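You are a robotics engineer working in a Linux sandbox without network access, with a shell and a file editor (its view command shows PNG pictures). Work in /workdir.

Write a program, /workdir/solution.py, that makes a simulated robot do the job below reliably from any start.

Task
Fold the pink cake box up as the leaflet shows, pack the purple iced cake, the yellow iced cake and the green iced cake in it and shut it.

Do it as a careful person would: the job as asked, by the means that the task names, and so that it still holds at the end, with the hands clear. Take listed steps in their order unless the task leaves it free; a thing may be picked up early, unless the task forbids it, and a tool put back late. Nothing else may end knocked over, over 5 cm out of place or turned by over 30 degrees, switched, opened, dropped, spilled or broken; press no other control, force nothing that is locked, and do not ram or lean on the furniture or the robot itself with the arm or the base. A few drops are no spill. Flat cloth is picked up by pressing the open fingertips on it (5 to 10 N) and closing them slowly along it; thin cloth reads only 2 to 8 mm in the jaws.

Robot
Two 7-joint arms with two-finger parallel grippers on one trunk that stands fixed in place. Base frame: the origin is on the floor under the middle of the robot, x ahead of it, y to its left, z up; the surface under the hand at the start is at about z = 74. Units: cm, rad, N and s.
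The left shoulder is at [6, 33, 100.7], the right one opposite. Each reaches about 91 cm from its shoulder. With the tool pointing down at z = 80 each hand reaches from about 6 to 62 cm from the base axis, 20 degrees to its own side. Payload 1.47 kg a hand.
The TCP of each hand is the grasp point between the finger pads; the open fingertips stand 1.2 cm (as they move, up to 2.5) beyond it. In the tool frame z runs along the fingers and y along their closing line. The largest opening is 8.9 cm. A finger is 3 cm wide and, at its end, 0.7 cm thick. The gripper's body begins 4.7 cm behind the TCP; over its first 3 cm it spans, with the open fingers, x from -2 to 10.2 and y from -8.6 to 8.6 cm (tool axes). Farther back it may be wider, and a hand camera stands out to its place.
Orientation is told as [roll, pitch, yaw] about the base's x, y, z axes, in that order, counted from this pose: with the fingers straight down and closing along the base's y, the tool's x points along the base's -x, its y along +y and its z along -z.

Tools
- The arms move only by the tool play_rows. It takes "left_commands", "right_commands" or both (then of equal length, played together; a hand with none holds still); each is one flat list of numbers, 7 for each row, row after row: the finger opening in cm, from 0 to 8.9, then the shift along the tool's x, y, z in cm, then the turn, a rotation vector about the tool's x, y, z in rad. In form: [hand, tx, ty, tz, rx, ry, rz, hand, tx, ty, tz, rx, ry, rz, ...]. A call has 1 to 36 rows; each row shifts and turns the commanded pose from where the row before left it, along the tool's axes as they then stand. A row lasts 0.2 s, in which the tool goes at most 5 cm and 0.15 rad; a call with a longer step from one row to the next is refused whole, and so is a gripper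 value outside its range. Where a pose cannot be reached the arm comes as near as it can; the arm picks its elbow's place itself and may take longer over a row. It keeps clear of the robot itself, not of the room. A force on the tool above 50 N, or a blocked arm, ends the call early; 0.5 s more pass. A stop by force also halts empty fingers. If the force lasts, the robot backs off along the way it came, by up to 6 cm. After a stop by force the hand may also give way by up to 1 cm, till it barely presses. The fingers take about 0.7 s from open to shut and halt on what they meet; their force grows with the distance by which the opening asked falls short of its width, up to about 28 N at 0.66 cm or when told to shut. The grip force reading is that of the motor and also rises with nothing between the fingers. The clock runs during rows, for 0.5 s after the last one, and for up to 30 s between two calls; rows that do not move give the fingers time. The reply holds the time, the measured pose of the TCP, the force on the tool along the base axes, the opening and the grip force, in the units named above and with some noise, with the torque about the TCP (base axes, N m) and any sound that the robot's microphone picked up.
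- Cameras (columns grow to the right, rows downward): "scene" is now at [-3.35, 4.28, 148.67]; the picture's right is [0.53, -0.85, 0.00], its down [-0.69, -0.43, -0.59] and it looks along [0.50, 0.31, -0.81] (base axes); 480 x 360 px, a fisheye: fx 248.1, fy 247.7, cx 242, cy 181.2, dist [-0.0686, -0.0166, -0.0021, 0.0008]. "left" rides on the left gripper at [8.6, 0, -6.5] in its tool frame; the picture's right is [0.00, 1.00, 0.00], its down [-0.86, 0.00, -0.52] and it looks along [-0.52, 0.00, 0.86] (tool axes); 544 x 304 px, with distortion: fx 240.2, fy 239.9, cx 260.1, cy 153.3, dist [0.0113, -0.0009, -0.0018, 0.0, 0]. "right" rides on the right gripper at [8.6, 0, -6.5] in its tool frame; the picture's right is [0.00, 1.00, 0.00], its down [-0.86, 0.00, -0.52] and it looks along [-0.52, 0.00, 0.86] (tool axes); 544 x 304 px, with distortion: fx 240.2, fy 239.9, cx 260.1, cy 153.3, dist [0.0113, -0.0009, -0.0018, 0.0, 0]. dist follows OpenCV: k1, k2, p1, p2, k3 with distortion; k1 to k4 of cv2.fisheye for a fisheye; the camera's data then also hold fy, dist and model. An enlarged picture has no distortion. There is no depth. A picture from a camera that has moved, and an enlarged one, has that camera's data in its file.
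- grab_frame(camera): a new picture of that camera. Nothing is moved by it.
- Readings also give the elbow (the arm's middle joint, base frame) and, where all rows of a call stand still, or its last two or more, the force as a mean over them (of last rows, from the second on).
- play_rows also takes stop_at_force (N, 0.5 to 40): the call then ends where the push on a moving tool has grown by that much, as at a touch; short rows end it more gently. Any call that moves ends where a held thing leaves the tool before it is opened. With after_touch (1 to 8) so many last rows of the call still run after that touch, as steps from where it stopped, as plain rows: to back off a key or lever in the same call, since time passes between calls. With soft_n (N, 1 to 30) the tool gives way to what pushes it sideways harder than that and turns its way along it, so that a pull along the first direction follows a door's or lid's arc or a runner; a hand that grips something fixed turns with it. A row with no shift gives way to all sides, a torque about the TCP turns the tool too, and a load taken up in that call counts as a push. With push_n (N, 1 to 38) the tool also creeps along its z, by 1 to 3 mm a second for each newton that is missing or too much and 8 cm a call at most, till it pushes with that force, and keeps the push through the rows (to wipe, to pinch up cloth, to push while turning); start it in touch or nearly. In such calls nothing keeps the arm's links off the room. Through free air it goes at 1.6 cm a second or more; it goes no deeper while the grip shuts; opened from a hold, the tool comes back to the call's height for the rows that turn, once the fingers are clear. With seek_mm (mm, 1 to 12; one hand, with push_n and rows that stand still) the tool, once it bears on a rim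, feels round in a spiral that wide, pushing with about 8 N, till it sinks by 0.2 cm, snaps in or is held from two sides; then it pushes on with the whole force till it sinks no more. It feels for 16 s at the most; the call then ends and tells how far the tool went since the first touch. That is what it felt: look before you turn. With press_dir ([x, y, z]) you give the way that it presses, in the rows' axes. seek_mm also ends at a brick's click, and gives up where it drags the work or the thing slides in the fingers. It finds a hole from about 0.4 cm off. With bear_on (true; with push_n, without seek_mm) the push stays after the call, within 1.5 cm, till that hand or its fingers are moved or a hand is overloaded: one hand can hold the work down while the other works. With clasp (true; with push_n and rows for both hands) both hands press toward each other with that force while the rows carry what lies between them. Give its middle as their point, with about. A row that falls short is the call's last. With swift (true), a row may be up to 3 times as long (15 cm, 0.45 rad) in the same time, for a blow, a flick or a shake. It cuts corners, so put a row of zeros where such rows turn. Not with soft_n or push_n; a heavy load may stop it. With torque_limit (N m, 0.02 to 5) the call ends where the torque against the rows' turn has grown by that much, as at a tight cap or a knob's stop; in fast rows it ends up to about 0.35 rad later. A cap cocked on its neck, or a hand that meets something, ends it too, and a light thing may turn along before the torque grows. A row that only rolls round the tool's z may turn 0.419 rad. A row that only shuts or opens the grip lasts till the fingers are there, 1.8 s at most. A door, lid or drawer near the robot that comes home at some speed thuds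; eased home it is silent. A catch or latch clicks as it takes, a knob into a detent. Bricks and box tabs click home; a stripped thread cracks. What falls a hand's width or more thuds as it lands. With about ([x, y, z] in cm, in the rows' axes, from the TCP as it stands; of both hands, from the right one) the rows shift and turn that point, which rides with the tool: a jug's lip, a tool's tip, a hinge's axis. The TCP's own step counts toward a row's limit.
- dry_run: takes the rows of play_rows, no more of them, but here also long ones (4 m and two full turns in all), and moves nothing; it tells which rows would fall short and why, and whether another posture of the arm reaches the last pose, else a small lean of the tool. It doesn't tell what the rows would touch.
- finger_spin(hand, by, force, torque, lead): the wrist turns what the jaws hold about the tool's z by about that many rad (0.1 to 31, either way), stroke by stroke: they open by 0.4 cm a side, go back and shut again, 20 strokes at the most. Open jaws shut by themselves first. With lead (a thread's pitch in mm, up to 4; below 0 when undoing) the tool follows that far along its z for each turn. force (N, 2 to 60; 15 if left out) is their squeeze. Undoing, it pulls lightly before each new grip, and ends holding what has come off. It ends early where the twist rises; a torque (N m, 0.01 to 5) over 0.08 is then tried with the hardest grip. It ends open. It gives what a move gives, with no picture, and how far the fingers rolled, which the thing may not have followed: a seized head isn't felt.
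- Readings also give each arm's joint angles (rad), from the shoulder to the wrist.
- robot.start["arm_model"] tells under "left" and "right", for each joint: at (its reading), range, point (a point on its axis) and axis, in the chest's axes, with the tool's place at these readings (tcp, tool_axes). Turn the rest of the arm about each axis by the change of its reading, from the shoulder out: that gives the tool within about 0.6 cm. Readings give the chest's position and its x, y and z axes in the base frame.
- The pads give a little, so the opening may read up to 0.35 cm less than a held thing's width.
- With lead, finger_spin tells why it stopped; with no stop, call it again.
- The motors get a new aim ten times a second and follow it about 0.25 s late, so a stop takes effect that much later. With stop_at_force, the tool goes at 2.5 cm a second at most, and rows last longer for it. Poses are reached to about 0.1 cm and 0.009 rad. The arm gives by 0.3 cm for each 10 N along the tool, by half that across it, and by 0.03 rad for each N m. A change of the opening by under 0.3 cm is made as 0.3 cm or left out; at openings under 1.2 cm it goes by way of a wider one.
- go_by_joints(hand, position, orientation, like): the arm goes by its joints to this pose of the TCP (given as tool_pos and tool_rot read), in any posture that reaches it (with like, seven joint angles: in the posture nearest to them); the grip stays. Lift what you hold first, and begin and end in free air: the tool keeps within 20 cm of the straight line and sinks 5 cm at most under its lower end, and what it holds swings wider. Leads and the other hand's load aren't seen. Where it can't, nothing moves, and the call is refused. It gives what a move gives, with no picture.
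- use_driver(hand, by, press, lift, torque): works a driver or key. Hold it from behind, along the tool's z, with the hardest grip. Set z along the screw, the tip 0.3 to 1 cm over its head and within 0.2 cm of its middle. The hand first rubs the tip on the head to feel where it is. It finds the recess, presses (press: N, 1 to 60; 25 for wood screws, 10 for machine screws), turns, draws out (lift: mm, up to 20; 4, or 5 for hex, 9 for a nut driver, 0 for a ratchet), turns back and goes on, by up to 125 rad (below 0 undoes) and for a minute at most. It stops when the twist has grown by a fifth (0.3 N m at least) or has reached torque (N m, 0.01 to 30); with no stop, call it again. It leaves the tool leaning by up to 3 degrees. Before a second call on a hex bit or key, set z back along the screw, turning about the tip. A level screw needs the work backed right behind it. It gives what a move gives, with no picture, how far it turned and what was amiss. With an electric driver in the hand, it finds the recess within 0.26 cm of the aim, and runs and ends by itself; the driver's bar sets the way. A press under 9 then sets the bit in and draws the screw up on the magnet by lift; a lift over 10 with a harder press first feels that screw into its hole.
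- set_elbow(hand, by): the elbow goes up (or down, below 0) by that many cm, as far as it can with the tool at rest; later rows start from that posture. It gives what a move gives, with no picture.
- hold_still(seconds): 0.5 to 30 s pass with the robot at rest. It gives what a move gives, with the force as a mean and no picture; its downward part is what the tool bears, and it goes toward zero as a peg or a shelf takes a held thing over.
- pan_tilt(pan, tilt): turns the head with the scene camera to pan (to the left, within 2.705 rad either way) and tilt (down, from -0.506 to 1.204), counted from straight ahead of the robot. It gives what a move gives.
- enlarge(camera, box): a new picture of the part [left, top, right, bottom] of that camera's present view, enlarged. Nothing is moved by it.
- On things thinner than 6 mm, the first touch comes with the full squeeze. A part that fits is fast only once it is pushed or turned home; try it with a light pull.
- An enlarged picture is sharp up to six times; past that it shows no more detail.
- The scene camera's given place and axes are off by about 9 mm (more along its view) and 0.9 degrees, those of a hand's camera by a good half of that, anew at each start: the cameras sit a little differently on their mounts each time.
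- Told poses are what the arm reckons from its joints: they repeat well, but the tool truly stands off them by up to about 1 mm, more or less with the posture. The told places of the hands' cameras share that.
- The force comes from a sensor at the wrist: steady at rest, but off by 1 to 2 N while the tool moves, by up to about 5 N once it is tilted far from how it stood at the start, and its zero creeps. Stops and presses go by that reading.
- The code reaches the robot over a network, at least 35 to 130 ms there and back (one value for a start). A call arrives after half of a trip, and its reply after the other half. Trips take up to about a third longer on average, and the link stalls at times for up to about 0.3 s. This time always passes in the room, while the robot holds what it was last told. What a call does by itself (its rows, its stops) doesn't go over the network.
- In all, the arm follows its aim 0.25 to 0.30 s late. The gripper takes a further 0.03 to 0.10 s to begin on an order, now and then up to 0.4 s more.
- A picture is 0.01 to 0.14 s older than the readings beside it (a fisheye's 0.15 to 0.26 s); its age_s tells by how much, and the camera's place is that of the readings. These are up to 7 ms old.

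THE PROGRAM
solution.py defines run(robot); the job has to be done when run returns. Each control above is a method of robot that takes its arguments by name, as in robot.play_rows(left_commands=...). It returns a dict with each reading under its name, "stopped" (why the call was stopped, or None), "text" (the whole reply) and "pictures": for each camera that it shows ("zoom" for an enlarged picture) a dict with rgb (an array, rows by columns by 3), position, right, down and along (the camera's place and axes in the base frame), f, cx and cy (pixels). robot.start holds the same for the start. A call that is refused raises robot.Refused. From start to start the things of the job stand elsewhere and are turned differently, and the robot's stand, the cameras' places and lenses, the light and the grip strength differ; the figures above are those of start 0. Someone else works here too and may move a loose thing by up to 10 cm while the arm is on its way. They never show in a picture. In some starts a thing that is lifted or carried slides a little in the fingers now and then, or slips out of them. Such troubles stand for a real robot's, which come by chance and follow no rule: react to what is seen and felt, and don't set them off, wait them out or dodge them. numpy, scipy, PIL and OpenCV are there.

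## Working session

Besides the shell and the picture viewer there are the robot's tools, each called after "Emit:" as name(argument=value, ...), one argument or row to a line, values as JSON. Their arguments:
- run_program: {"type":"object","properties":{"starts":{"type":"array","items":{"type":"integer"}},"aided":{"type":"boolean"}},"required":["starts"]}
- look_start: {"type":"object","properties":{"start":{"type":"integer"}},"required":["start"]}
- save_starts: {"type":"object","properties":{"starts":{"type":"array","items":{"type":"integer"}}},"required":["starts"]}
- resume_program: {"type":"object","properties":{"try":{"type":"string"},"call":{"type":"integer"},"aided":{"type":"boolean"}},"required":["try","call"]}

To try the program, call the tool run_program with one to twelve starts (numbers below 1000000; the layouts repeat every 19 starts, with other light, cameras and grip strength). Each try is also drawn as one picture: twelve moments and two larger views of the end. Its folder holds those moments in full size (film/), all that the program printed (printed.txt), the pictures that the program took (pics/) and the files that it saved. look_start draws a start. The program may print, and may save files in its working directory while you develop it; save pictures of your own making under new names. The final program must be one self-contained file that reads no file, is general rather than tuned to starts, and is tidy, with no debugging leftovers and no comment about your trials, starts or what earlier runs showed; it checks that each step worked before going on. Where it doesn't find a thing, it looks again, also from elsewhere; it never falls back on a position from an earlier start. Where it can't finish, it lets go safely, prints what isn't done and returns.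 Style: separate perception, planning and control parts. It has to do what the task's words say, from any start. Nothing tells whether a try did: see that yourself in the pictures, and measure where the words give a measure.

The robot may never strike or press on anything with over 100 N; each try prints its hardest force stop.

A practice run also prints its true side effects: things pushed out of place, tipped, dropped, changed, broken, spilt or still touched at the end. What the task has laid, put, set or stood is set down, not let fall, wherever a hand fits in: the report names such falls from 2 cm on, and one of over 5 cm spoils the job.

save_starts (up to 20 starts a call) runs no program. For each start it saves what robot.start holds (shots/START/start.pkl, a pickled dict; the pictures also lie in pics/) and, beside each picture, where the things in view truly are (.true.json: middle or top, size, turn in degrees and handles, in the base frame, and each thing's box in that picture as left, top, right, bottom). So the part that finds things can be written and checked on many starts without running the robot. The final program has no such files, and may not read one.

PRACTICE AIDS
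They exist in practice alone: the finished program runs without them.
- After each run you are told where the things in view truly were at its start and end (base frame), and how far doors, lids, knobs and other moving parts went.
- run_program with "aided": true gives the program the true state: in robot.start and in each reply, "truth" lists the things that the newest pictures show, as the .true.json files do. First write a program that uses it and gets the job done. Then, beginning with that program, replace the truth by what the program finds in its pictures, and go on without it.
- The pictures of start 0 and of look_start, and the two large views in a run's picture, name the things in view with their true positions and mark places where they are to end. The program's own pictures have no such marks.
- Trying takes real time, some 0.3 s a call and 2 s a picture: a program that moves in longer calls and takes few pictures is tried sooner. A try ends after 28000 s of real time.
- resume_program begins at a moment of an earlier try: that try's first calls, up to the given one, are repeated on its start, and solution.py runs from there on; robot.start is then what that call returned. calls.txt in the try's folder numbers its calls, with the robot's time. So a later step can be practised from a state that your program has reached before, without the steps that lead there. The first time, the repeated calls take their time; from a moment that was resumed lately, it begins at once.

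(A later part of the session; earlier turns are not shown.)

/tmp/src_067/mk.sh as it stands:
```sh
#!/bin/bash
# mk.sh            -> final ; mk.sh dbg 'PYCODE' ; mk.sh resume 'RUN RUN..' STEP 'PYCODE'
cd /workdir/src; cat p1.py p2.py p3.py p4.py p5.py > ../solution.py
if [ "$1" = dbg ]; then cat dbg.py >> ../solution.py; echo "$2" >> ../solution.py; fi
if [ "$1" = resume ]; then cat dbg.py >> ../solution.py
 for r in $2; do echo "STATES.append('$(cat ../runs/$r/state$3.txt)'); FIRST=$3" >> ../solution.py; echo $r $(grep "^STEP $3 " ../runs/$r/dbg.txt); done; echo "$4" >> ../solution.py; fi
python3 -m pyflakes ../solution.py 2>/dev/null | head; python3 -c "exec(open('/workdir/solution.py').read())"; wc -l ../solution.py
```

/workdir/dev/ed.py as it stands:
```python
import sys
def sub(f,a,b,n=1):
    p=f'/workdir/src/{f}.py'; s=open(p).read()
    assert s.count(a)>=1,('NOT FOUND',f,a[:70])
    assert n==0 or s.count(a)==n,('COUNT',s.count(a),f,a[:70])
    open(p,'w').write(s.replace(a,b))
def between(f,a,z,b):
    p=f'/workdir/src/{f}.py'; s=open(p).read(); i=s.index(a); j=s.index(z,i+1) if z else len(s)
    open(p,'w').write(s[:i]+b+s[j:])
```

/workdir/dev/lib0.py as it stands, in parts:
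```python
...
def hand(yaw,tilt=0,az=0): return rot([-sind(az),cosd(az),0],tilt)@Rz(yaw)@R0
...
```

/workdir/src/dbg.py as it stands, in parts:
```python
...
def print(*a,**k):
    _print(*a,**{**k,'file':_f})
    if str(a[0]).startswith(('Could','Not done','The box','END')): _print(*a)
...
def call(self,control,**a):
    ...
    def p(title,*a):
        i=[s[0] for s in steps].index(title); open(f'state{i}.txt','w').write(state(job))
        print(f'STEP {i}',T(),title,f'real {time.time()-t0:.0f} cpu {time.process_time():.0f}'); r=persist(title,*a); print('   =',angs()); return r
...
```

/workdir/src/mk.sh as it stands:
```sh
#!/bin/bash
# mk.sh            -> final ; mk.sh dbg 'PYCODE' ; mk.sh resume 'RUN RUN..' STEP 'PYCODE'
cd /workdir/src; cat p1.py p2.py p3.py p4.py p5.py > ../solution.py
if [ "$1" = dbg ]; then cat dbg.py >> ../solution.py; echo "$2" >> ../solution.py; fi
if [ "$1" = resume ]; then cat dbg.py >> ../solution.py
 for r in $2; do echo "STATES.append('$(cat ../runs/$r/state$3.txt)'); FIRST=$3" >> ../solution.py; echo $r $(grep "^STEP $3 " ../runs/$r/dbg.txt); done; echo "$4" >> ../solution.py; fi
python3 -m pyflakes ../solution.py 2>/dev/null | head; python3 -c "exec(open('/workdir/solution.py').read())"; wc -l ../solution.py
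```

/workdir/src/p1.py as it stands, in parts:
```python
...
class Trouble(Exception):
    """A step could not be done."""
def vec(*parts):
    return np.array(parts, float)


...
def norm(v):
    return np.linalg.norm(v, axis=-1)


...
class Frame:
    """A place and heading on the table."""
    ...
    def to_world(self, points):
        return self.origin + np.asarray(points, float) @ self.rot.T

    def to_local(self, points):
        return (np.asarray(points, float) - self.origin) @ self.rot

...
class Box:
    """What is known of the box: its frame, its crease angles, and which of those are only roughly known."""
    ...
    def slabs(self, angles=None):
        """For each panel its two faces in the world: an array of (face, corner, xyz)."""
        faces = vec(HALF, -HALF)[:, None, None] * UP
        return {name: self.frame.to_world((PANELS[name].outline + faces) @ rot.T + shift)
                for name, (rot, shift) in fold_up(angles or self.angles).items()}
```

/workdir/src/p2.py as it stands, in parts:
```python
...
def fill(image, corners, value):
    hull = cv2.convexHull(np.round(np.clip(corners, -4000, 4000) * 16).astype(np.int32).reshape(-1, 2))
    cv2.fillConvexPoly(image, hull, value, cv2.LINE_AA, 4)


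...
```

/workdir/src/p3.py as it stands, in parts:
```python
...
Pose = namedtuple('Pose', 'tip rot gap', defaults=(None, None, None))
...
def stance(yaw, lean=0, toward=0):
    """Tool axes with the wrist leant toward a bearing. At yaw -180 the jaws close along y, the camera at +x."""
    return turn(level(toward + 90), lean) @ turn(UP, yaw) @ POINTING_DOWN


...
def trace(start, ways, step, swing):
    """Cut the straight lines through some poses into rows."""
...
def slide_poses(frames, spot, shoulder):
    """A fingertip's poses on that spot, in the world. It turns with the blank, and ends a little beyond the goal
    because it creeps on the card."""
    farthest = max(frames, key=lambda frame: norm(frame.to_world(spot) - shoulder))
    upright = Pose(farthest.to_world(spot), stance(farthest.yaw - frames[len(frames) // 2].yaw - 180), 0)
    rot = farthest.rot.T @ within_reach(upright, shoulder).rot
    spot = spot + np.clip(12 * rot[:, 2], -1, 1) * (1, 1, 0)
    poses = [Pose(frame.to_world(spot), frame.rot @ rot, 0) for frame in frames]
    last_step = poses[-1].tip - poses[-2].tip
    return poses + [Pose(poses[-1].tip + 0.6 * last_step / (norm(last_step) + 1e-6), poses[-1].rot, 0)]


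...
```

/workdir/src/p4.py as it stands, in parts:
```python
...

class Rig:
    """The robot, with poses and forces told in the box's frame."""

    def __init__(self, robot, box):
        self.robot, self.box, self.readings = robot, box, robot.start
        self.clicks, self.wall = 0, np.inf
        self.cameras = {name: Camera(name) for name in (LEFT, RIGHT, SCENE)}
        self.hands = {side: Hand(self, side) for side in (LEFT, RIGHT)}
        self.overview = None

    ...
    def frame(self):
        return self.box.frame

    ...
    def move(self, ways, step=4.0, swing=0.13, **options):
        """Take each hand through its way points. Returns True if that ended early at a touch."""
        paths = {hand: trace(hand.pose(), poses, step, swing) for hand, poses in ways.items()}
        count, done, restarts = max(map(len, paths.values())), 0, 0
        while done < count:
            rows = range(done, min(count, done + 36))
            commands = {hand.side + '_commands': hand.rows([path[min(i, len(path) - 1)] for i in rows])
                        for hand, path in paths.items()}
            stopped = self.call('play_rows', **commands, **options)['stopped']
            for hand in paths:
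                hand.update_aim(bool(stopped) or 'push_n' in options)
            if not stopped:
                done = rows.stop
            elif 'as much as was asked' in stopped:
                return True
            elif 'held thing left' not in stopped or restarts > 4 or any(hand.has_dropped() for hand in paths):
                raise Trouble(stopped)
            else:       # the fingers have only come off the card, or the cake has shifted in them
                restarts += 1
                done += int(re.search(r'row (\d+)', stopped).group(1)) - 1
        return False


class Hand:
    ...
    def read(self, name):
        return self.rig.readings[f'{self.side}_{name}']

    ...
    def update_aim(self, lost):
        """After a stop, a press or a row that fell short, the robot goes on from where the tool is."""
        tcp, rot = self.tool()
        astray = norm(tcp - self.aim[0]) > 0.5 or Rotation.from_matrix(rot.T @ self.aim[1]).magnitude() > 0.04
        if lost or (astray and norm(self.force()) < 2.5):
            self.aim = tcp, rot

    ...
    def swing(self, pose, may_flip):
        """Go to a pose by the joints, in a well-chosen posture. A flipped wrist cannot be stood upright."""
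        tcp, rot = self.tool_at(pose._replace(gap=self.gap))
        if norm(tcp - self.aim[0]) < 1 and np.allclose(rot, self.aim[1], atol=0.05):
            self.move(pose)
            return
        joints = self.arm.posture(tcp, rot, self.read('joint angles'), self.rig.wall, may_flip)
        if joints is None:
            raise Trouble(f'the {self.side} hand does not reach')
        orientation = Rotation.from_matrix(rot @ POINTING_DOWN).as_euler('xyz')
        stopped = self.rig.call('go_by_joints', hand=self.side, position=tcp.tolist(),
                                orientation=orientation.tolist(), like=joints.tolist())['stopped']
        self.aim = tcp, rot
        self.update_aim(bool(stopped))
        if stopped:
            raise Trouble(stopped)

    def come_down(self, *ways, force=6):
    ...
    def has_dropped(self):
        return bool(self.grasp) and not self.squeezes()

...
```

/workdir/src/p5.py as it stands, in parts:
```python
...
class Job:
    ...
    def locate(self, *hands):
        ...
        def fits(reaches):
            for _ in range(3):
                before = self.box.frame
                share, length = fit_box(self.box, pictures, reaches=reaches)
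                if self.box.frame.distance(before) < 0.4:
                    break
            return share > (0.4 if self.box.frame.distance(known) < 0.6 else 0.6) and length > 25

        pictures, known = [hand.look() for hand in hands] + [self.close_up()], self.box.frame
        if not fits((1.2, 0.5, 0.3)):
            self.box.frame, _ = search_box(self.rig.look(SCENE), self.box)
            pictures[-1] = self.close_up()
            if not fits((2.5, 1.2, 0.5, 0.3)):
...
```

```bash
cd /workdir && sed -n 92,126p src/p1.py; grep -n "def distance" -A4 src/p1.py; cat > dev/creep.py <<'EOF'
exec(open('/workdir/dev/logs.py').read())
import re
box=Box(Frame(0,0,0)); C=0.05; M=np.zeros((1200,1200),np.uint8)
for s in box.slabs().values(): fill(M,(s[...,:2]+30)/C,1)
M=cv2.morphologyEx(M,cv2.MORPH_CLOSE,np.ones((13,13)))
D=(cv2.distanceTransform(M,cv2.DIST_L2,5)-cv2.distanceTransform(1-M,cv2.DIST_L2,5))*C
def inside(p): return D[int((p[1]+30)/C),int((p[0]+30)/C)]
for d in sorted(sum([glob.glob(f'/workdir/runs/{p}_start*') for p in sys.argv[1:]],[]),key=lambda d:int(d.split('start')[1])%19):
    fits=[(int(m[1]),Frame(*[float(x) for x in m[2].split()],float(m[3]))) for m in re.finditer(r'fit \[(\d+) \d+s\] \w+ \S+ at \[(.*?)\] (\S+)',open(d+'/dbg.txt').read())]
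    out=[(int(m[1]),m[3],int(m[4]),vec(*[float(x) for x in m[5].split()])) for m in re.finditer(r'\[(\d+) (\d+)s\] ([lr]) (\d+) \[(.*?)\] d ',open(d+'/trace.txt').read())]
    s=''
    for i in range(len(out)-3):
        a,b,c,e=out[i:i+4]
        if a[0]==b[0] and a[2]==1 and c[0]==e[0]==a[0]+1 and c[2]>3 and a[0]<330 and a[3][2]<0.6:
            f0=[f for n,f in fits if n<a[0]][-1]; n1=[n for n,f in fits if n>a[0]][0]; f1=[f for n,f in fits if n1<=n<n1+5][-1]
            s+=' |'
            for u,v in((a,c),(b,e)):
                end=f1.to_local(f0.to_world(v[3])); s+=f' {norm(v[3]-u[3]):.0f}:{norm(end-u[3]):.1f}({inside(end):.1f})'
    print(int(d.split('start')[1])%19,s)
EOF
python3 dev/creep.py 080 085
```

```text
def lay_out_blank():
    """The panels of the flat blank, parents first. 'near' is the -x half, 'far' the +x half."""
    def strip(name, parent, start, end, width, end_width=None):
        end_width = end_width or width
        panels[name] = Panel(parent, vec(0, start, 0), vec(0, np.sign(end - start), 0),
                             vec((-width, start, 0), (width, start, 0), (end_width, end, 0), (-end_width, end, 0)))

    def pair(name, parent, hinge, outward, outline):
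        for half, sign in (('near ', -1), ('far ', 1)):
            mirror = vec(sign, 1, 1)
            panels[half + name] = Panel(parent if parent in panels else half + parent, vec(*hinge, 0) * mirror,
                                        vec(*outward, 0) * mirror, vec(*[(*p, 0) for p in outline]) * mirror)

    panels = {}
    strip('floor', None, -HALF_DEPTH, HALF_DEPTH, HALF_WIDTH)
    strip('front wall', 'floor', -HALF_DEPTH, -10.95, 8.8)
    strip('wall top', 'front wall', -10.95, -11.6, 8.5)
    strip('inner wall', 'wall top', -11.6, -15.8, 8.3, 8.15)
    strip('back wall', 'floor', HALF_DEPTH, 10.95, 8.7)
    strip('lid', 'back wall', 10.95, 23.25, 8.25)
    strip('flap', 'lid', 23.25, 26.8, 7.7, 6.6)
    pair('side', 'floor', (HALF_WIDTH, 0), (1, 0), [(8.65, -6.4), (12.95, -6.4), (12.95, 6.4), (8.65, 6.4)])
    pair('front ear', 'side', (10.9, -6.4), (0, -1),
         [(9.0, -6.4), (12.8, -6.4), (12.8, -10.3), (12.1, -11.95), (9.0, -11.95)])
    pair('back ear', 'side', (10.9, 6.4), (0, 1), [(9.0, 6.4), (12.8, 6.4), (12.8, 9.9), (12.1, 11.3), (9.0, 11.3)])
    pair('wing', 'lid', (8.25, 19), (1, 0),
         [(8.25, 11.6), (9.6, 12.0), (10.9, 13.3), (11.75, 15.5), (11.75, 21.3), (8.25, 22.6)])
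    return panels


PANELS = lay_out_blank()
BLANK = np.vstack([panel.outline for panel in PANELS.values()])
MIDDLE = (BLANK.min(0) + BLANK.max(0)) / 2
TRAY = {'near side': 90, 'far side': 90, 'near front ear': 90, 'far front ear': 90,
85:    def distance(self, other):
86-        """How far a corner of the blank goes from one frame to the other, at the most."""
87-        return norm(self.to_world(BLANK) - other.to_world(BLANK)).max()
88-
89-
0  | 14:2.2(2.0) 10:1.4(0.9) | 15:5.1(2.7) 13:4.1(1.5) | 5:1.8(2.3) 4:1.3(1.9)
1  | 9:1.9(3.5) 15:3.7(0.6) | 5:0.7(2.0) 11:1.8(0.6) | 11:2.4(2.1) 12:4.3(2.5) | 2:0.5(2.0) 4:2.2(2.1)
3  | 11:2.2(3.5) 12:2.0(0.2) | 8:0.9(2.2) 13:1.5(0.7) | 14:4.9(2.7) 14:3.3(2.0) | 5:1.7(2.0) 3:1.0(2.1)
4  | 16:2.7(1.2) 9:1.2(1.5) | 16:6.4(1.5) 12:3.1(1.6) | 6:2.2(2.2) 3:0.8(2.0)
5  | 12:3.2(2.9) 7:1.2(0.8) | 11:2.2(1.4) 11:1.4(0.6) | 17:6.0(1.6) 15:3.9(2.0) | 6:2.2(2.2) 4:1.2(2.0)
5  | 12:3.7(3.2) 7:1.3(0.5) | 12:2.7(1.5) 11:1.7(0.3) | 17:6.8(1.1) 16:4.4(2.0) | 7:2.6(2.3) 4:1.3(1.9) | 2:1.1(2.0) 1:0.5(2.0)
6  | 16:4.7(1.0) 3:0.8(1.6) | 17:3.5(-0.1) 3:0.4(2.4) | 13:4.7(2.9) 8:1.2(1.5) | 8:1.2(1.5) 8:0.8(1.3) | 13:4.0(2.5) 12:2.8(2.0) | 4:1.5(2.0) 3:0.8(2.1)
7  | 16:3.5(1.1) 8:1.2(1.0) | 17:6.8(1.3) 14:3.9(1.6) | 7:2.3(2.3) 4:1.1(1.9)
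7  | 16:3.4(1.3) 8:1.2(1.1) | 17:6.5(1.4) 14:3.8(1.8) | 6:2.3(2.2) 4:1.1(1.9)
8  | 13:3.7(3.0) 6:1.1(0.8) | 14:2.6(1.5) 10:1.4(0.6) | 18:6.7(1.2) 16:3.6(1.6) | 7:2.4(2.1) 4:0.8(2.0)
9  | 16:2.7(2.9) 16:2.7(-0.3) | 8:0.9(1.9) 7:0.9(1.2) | 10:3.3(2.4) 10:2.6(2.1) | 3:1.3(2.0) 3:0.8(2.0)
9  | 15:3.2(3.0) 15:2.9(-0.5) | 9:1.5(1.8) 8:0.9(1.1) | 11:4.2(2.5) 11:2.8(2.1) | 4:1.6(2.0) 3:0.8(2.1)
9  | 16:3.4(3.1) 16:3.1(-0.7) | 9:1.3(1.9) 8:1.0(1.0) | 10:3.9(2.5) 10:2.5(2.0) | 4:1.7(2.1) 2:0.7(2.0)
9  | 16:2.8(2.8) 16:2.7(-0.4) | 9:1.0(2.0) 7:0.7(1.2) | 10:3.4(2.4) 10:2.4(2.0) | 3:1.3(2.0) 2:0.5(2.2)
10  | 14:1.4(3.0) 17:2.1(-0.2) | 6:0.7(2.0) 9:1.4(0.7) | 10:1.8(1.9) 11:3.7(2.5) | 2:0.4(1.9) 4:1.7(2.2)
10  | 14:1.7(3.2) 17:2.3(-0.5) | 6:0.7(2.2) 9:1.6(0.6) | 10:1.7(1.9) 11:3.8(2.4) | 2:0.5(2.0) 4:1.9(2.2)
11  | 14:3.8(3.0) 6:1.2(0.7) | 13:2.7(1.4) 10:1.3(0.7) | 17:6.5(1.5) 16:4.3(1.8) | 6:2.4(2.2) 4:1.3(2.0)
12  | 18:4.6(0.8) 4:0.5(1.9) | 14:5.2(3.2) 8:1.4(1.3) | 8:1.0(1.6) 8:0.9(1.2) | 12:4.4(2.6) 12:2.9(2.2) | 4:1.5(2.0) 3:0.8(2.0)
13  | 14:2.5(2.5) 12:1.9(0.2) | 15:5.6(2.3) 15:3.9(1.6) | 5:1.8(2.3) 4:1.1(2.0)
15  | 13:2.7(2.4) 11:2.2(0.3) | 13:2.5(1.5) 8:1.2(1.1) | 15:6.3(1.6) 13:3.5(1.8) | 6:2.5(2.3) 3:1.0(2.0)
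15  | 13:2.5(2.5) 11:1.9(0.5) | 13:2.2(1.5) 8:1.0(1.1) | 14:5.4(2.2) 13:3.1(1.9) | 5:2.2(2.1) 3:0.9(2.0)
15  | 13:2.5(2.4) 11:1.9(0.5) | 14:2.3(1.5) 8:1.0(1.2) | 14:5.2(2.4) 13:3.0(1.9) | 5:2.1(2.1) 3:0.9(2.1)
16  | 11:3.8(4.0) 10:2.5(-0.1) | 11:2.4(2.0) 14:2.6(-0.6) | 6:0.9(1.8) 9:1.4(0.9) | 11:3.5(2.5) 10:2.9(2.1) | 3:1.3(2.0) 3:1.1(2.0)
18  | 14:2.6(1.8) 10:1.6(0.6) | 16:6.7(1.3) 15:4.2(1.8) | 7:2.7(2.2) 4:1.1(2.0) | 3:1.3(2.0) 1:0.4(2.2)
```

```bash
cd /workdir && cat > /tmp/e.py <<'EOF'
exec(open('/workdir/dev/ed.py').read())
sub('p3','''    """A fingertip's poses on that spot, in the world. It turns with the blank, and ends a little beyond the goal
    because it creeps on the card."""
    farthest = max(frames, key=lambda frame: norm(frame.to_world(spot) - shoulder))
    upright = Pose(farthest.to_world(spot), stance(farthest.yaw - frames[len(frames) // 2].yaw - 180), 0)
''','''    """A fingertip's poses on that spot, in the world. It turns with the blank. It creeps on the card, so it begins
    a little behind the spot and ends a little beyond the goal."""
    halfway = frames[len(frames) // 2]
    drag = (frames[-1].to_world(spot) - frames[0].to_world(spot)) @ halfway.rot
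    spot = spot - drag / max(10, norm(drag))
    farthest = max(frames, key=lambda frame: norm(frame.to_world(spot) - shoulder))
    upright = Pose(farthest.to_world(spot), stance(farthest.yaw - halfway.yaw - 180), 0)
''')
sub('p4','''        stopped = self.rig.call('go_by_joints', hand=self.side, position=tcp.tolist(),
                                orientation=orientation.tolist(), like=joints.tolist())['stopped']
        self.aim = tcp, rot
        self.update_aim(bool(stopped))
        if stopped:
            raise Trouble(stopped)
''','''        for _ in range(3):
            stopped = self.rig.call('go_by_joints', hand=self.side, position=tcp.tolist(),
                                    orientation=orientation.tolist(), like=joints.tolist())['stopped']
            self.aim = tcp, rot
            self.update_aim(bool(stopped))
            if not stopped:
                return
            if not false_alarm(stopped, [self]):
                break
        raise Trouble(stopped)
''')
sub('p4','''            elif 'held thing left' not in stopped or restarts > 4 or any(hand.has_dropped() for hand in paths):
                raise Trouble(stopped)
            else:       # the fingers have only come off the card, or the cake has shifted in them
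                restarts += 1
                done += int(re.search(r'row (\\d+)', stopped).group(1)) - 1
''','''            elif restarts < 5 and false_alarm(stopped, paths):
                restarts += 1
                done += int(re.search(r'row (\\d+)', stopped).group(1)) - 1
            else:
                raise Trouble(stopped)
''')
sub('p4','''class Rig:
''','''def false_alarm(stopped, hands):
    """Whether a move was stopped only because the fingers came off the card, or a cake shifted in them."""
    return 'held thing left' in stopped and not any(hand.has_dropped() for hand in hands)


class Rig:
''')
EOF
python3 /tmp/e.py; sed -n '/def steps/,/def run/p' src/p5.py; src/mk.sh dbg 'TRIES=6; VERBOSE=False; LAST=2; KEEP=False'
```

```text
    def steps(self):
        def folds(*names):
            return [(f'fold the {name}', self.fold, name) for name in names]

        return [('find the blank and the cakes', self.survey),
                ('slide the blank into place', self.place_blank),
                *folds('near side', 'far side', 'far back ear', 'near back ear', 'far front ear', 'near front ear'),
                ('raise the front wall', self.raise_front_wall),
                ('roll the inner wall over the ears', self.roll_inner_wall),
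                *folds('near wing', 'far wing', 'flap'),
                ('raise the back wall', self.raise_back_wall),
                *[(f'pack the {colour} cake', self.pack, colour) for colour in CAKES],
                ('check the packing', self.check_packing),
                ('shut the lid', self.shut_lid)]

    def run(self):
1898 ../solution.py
```

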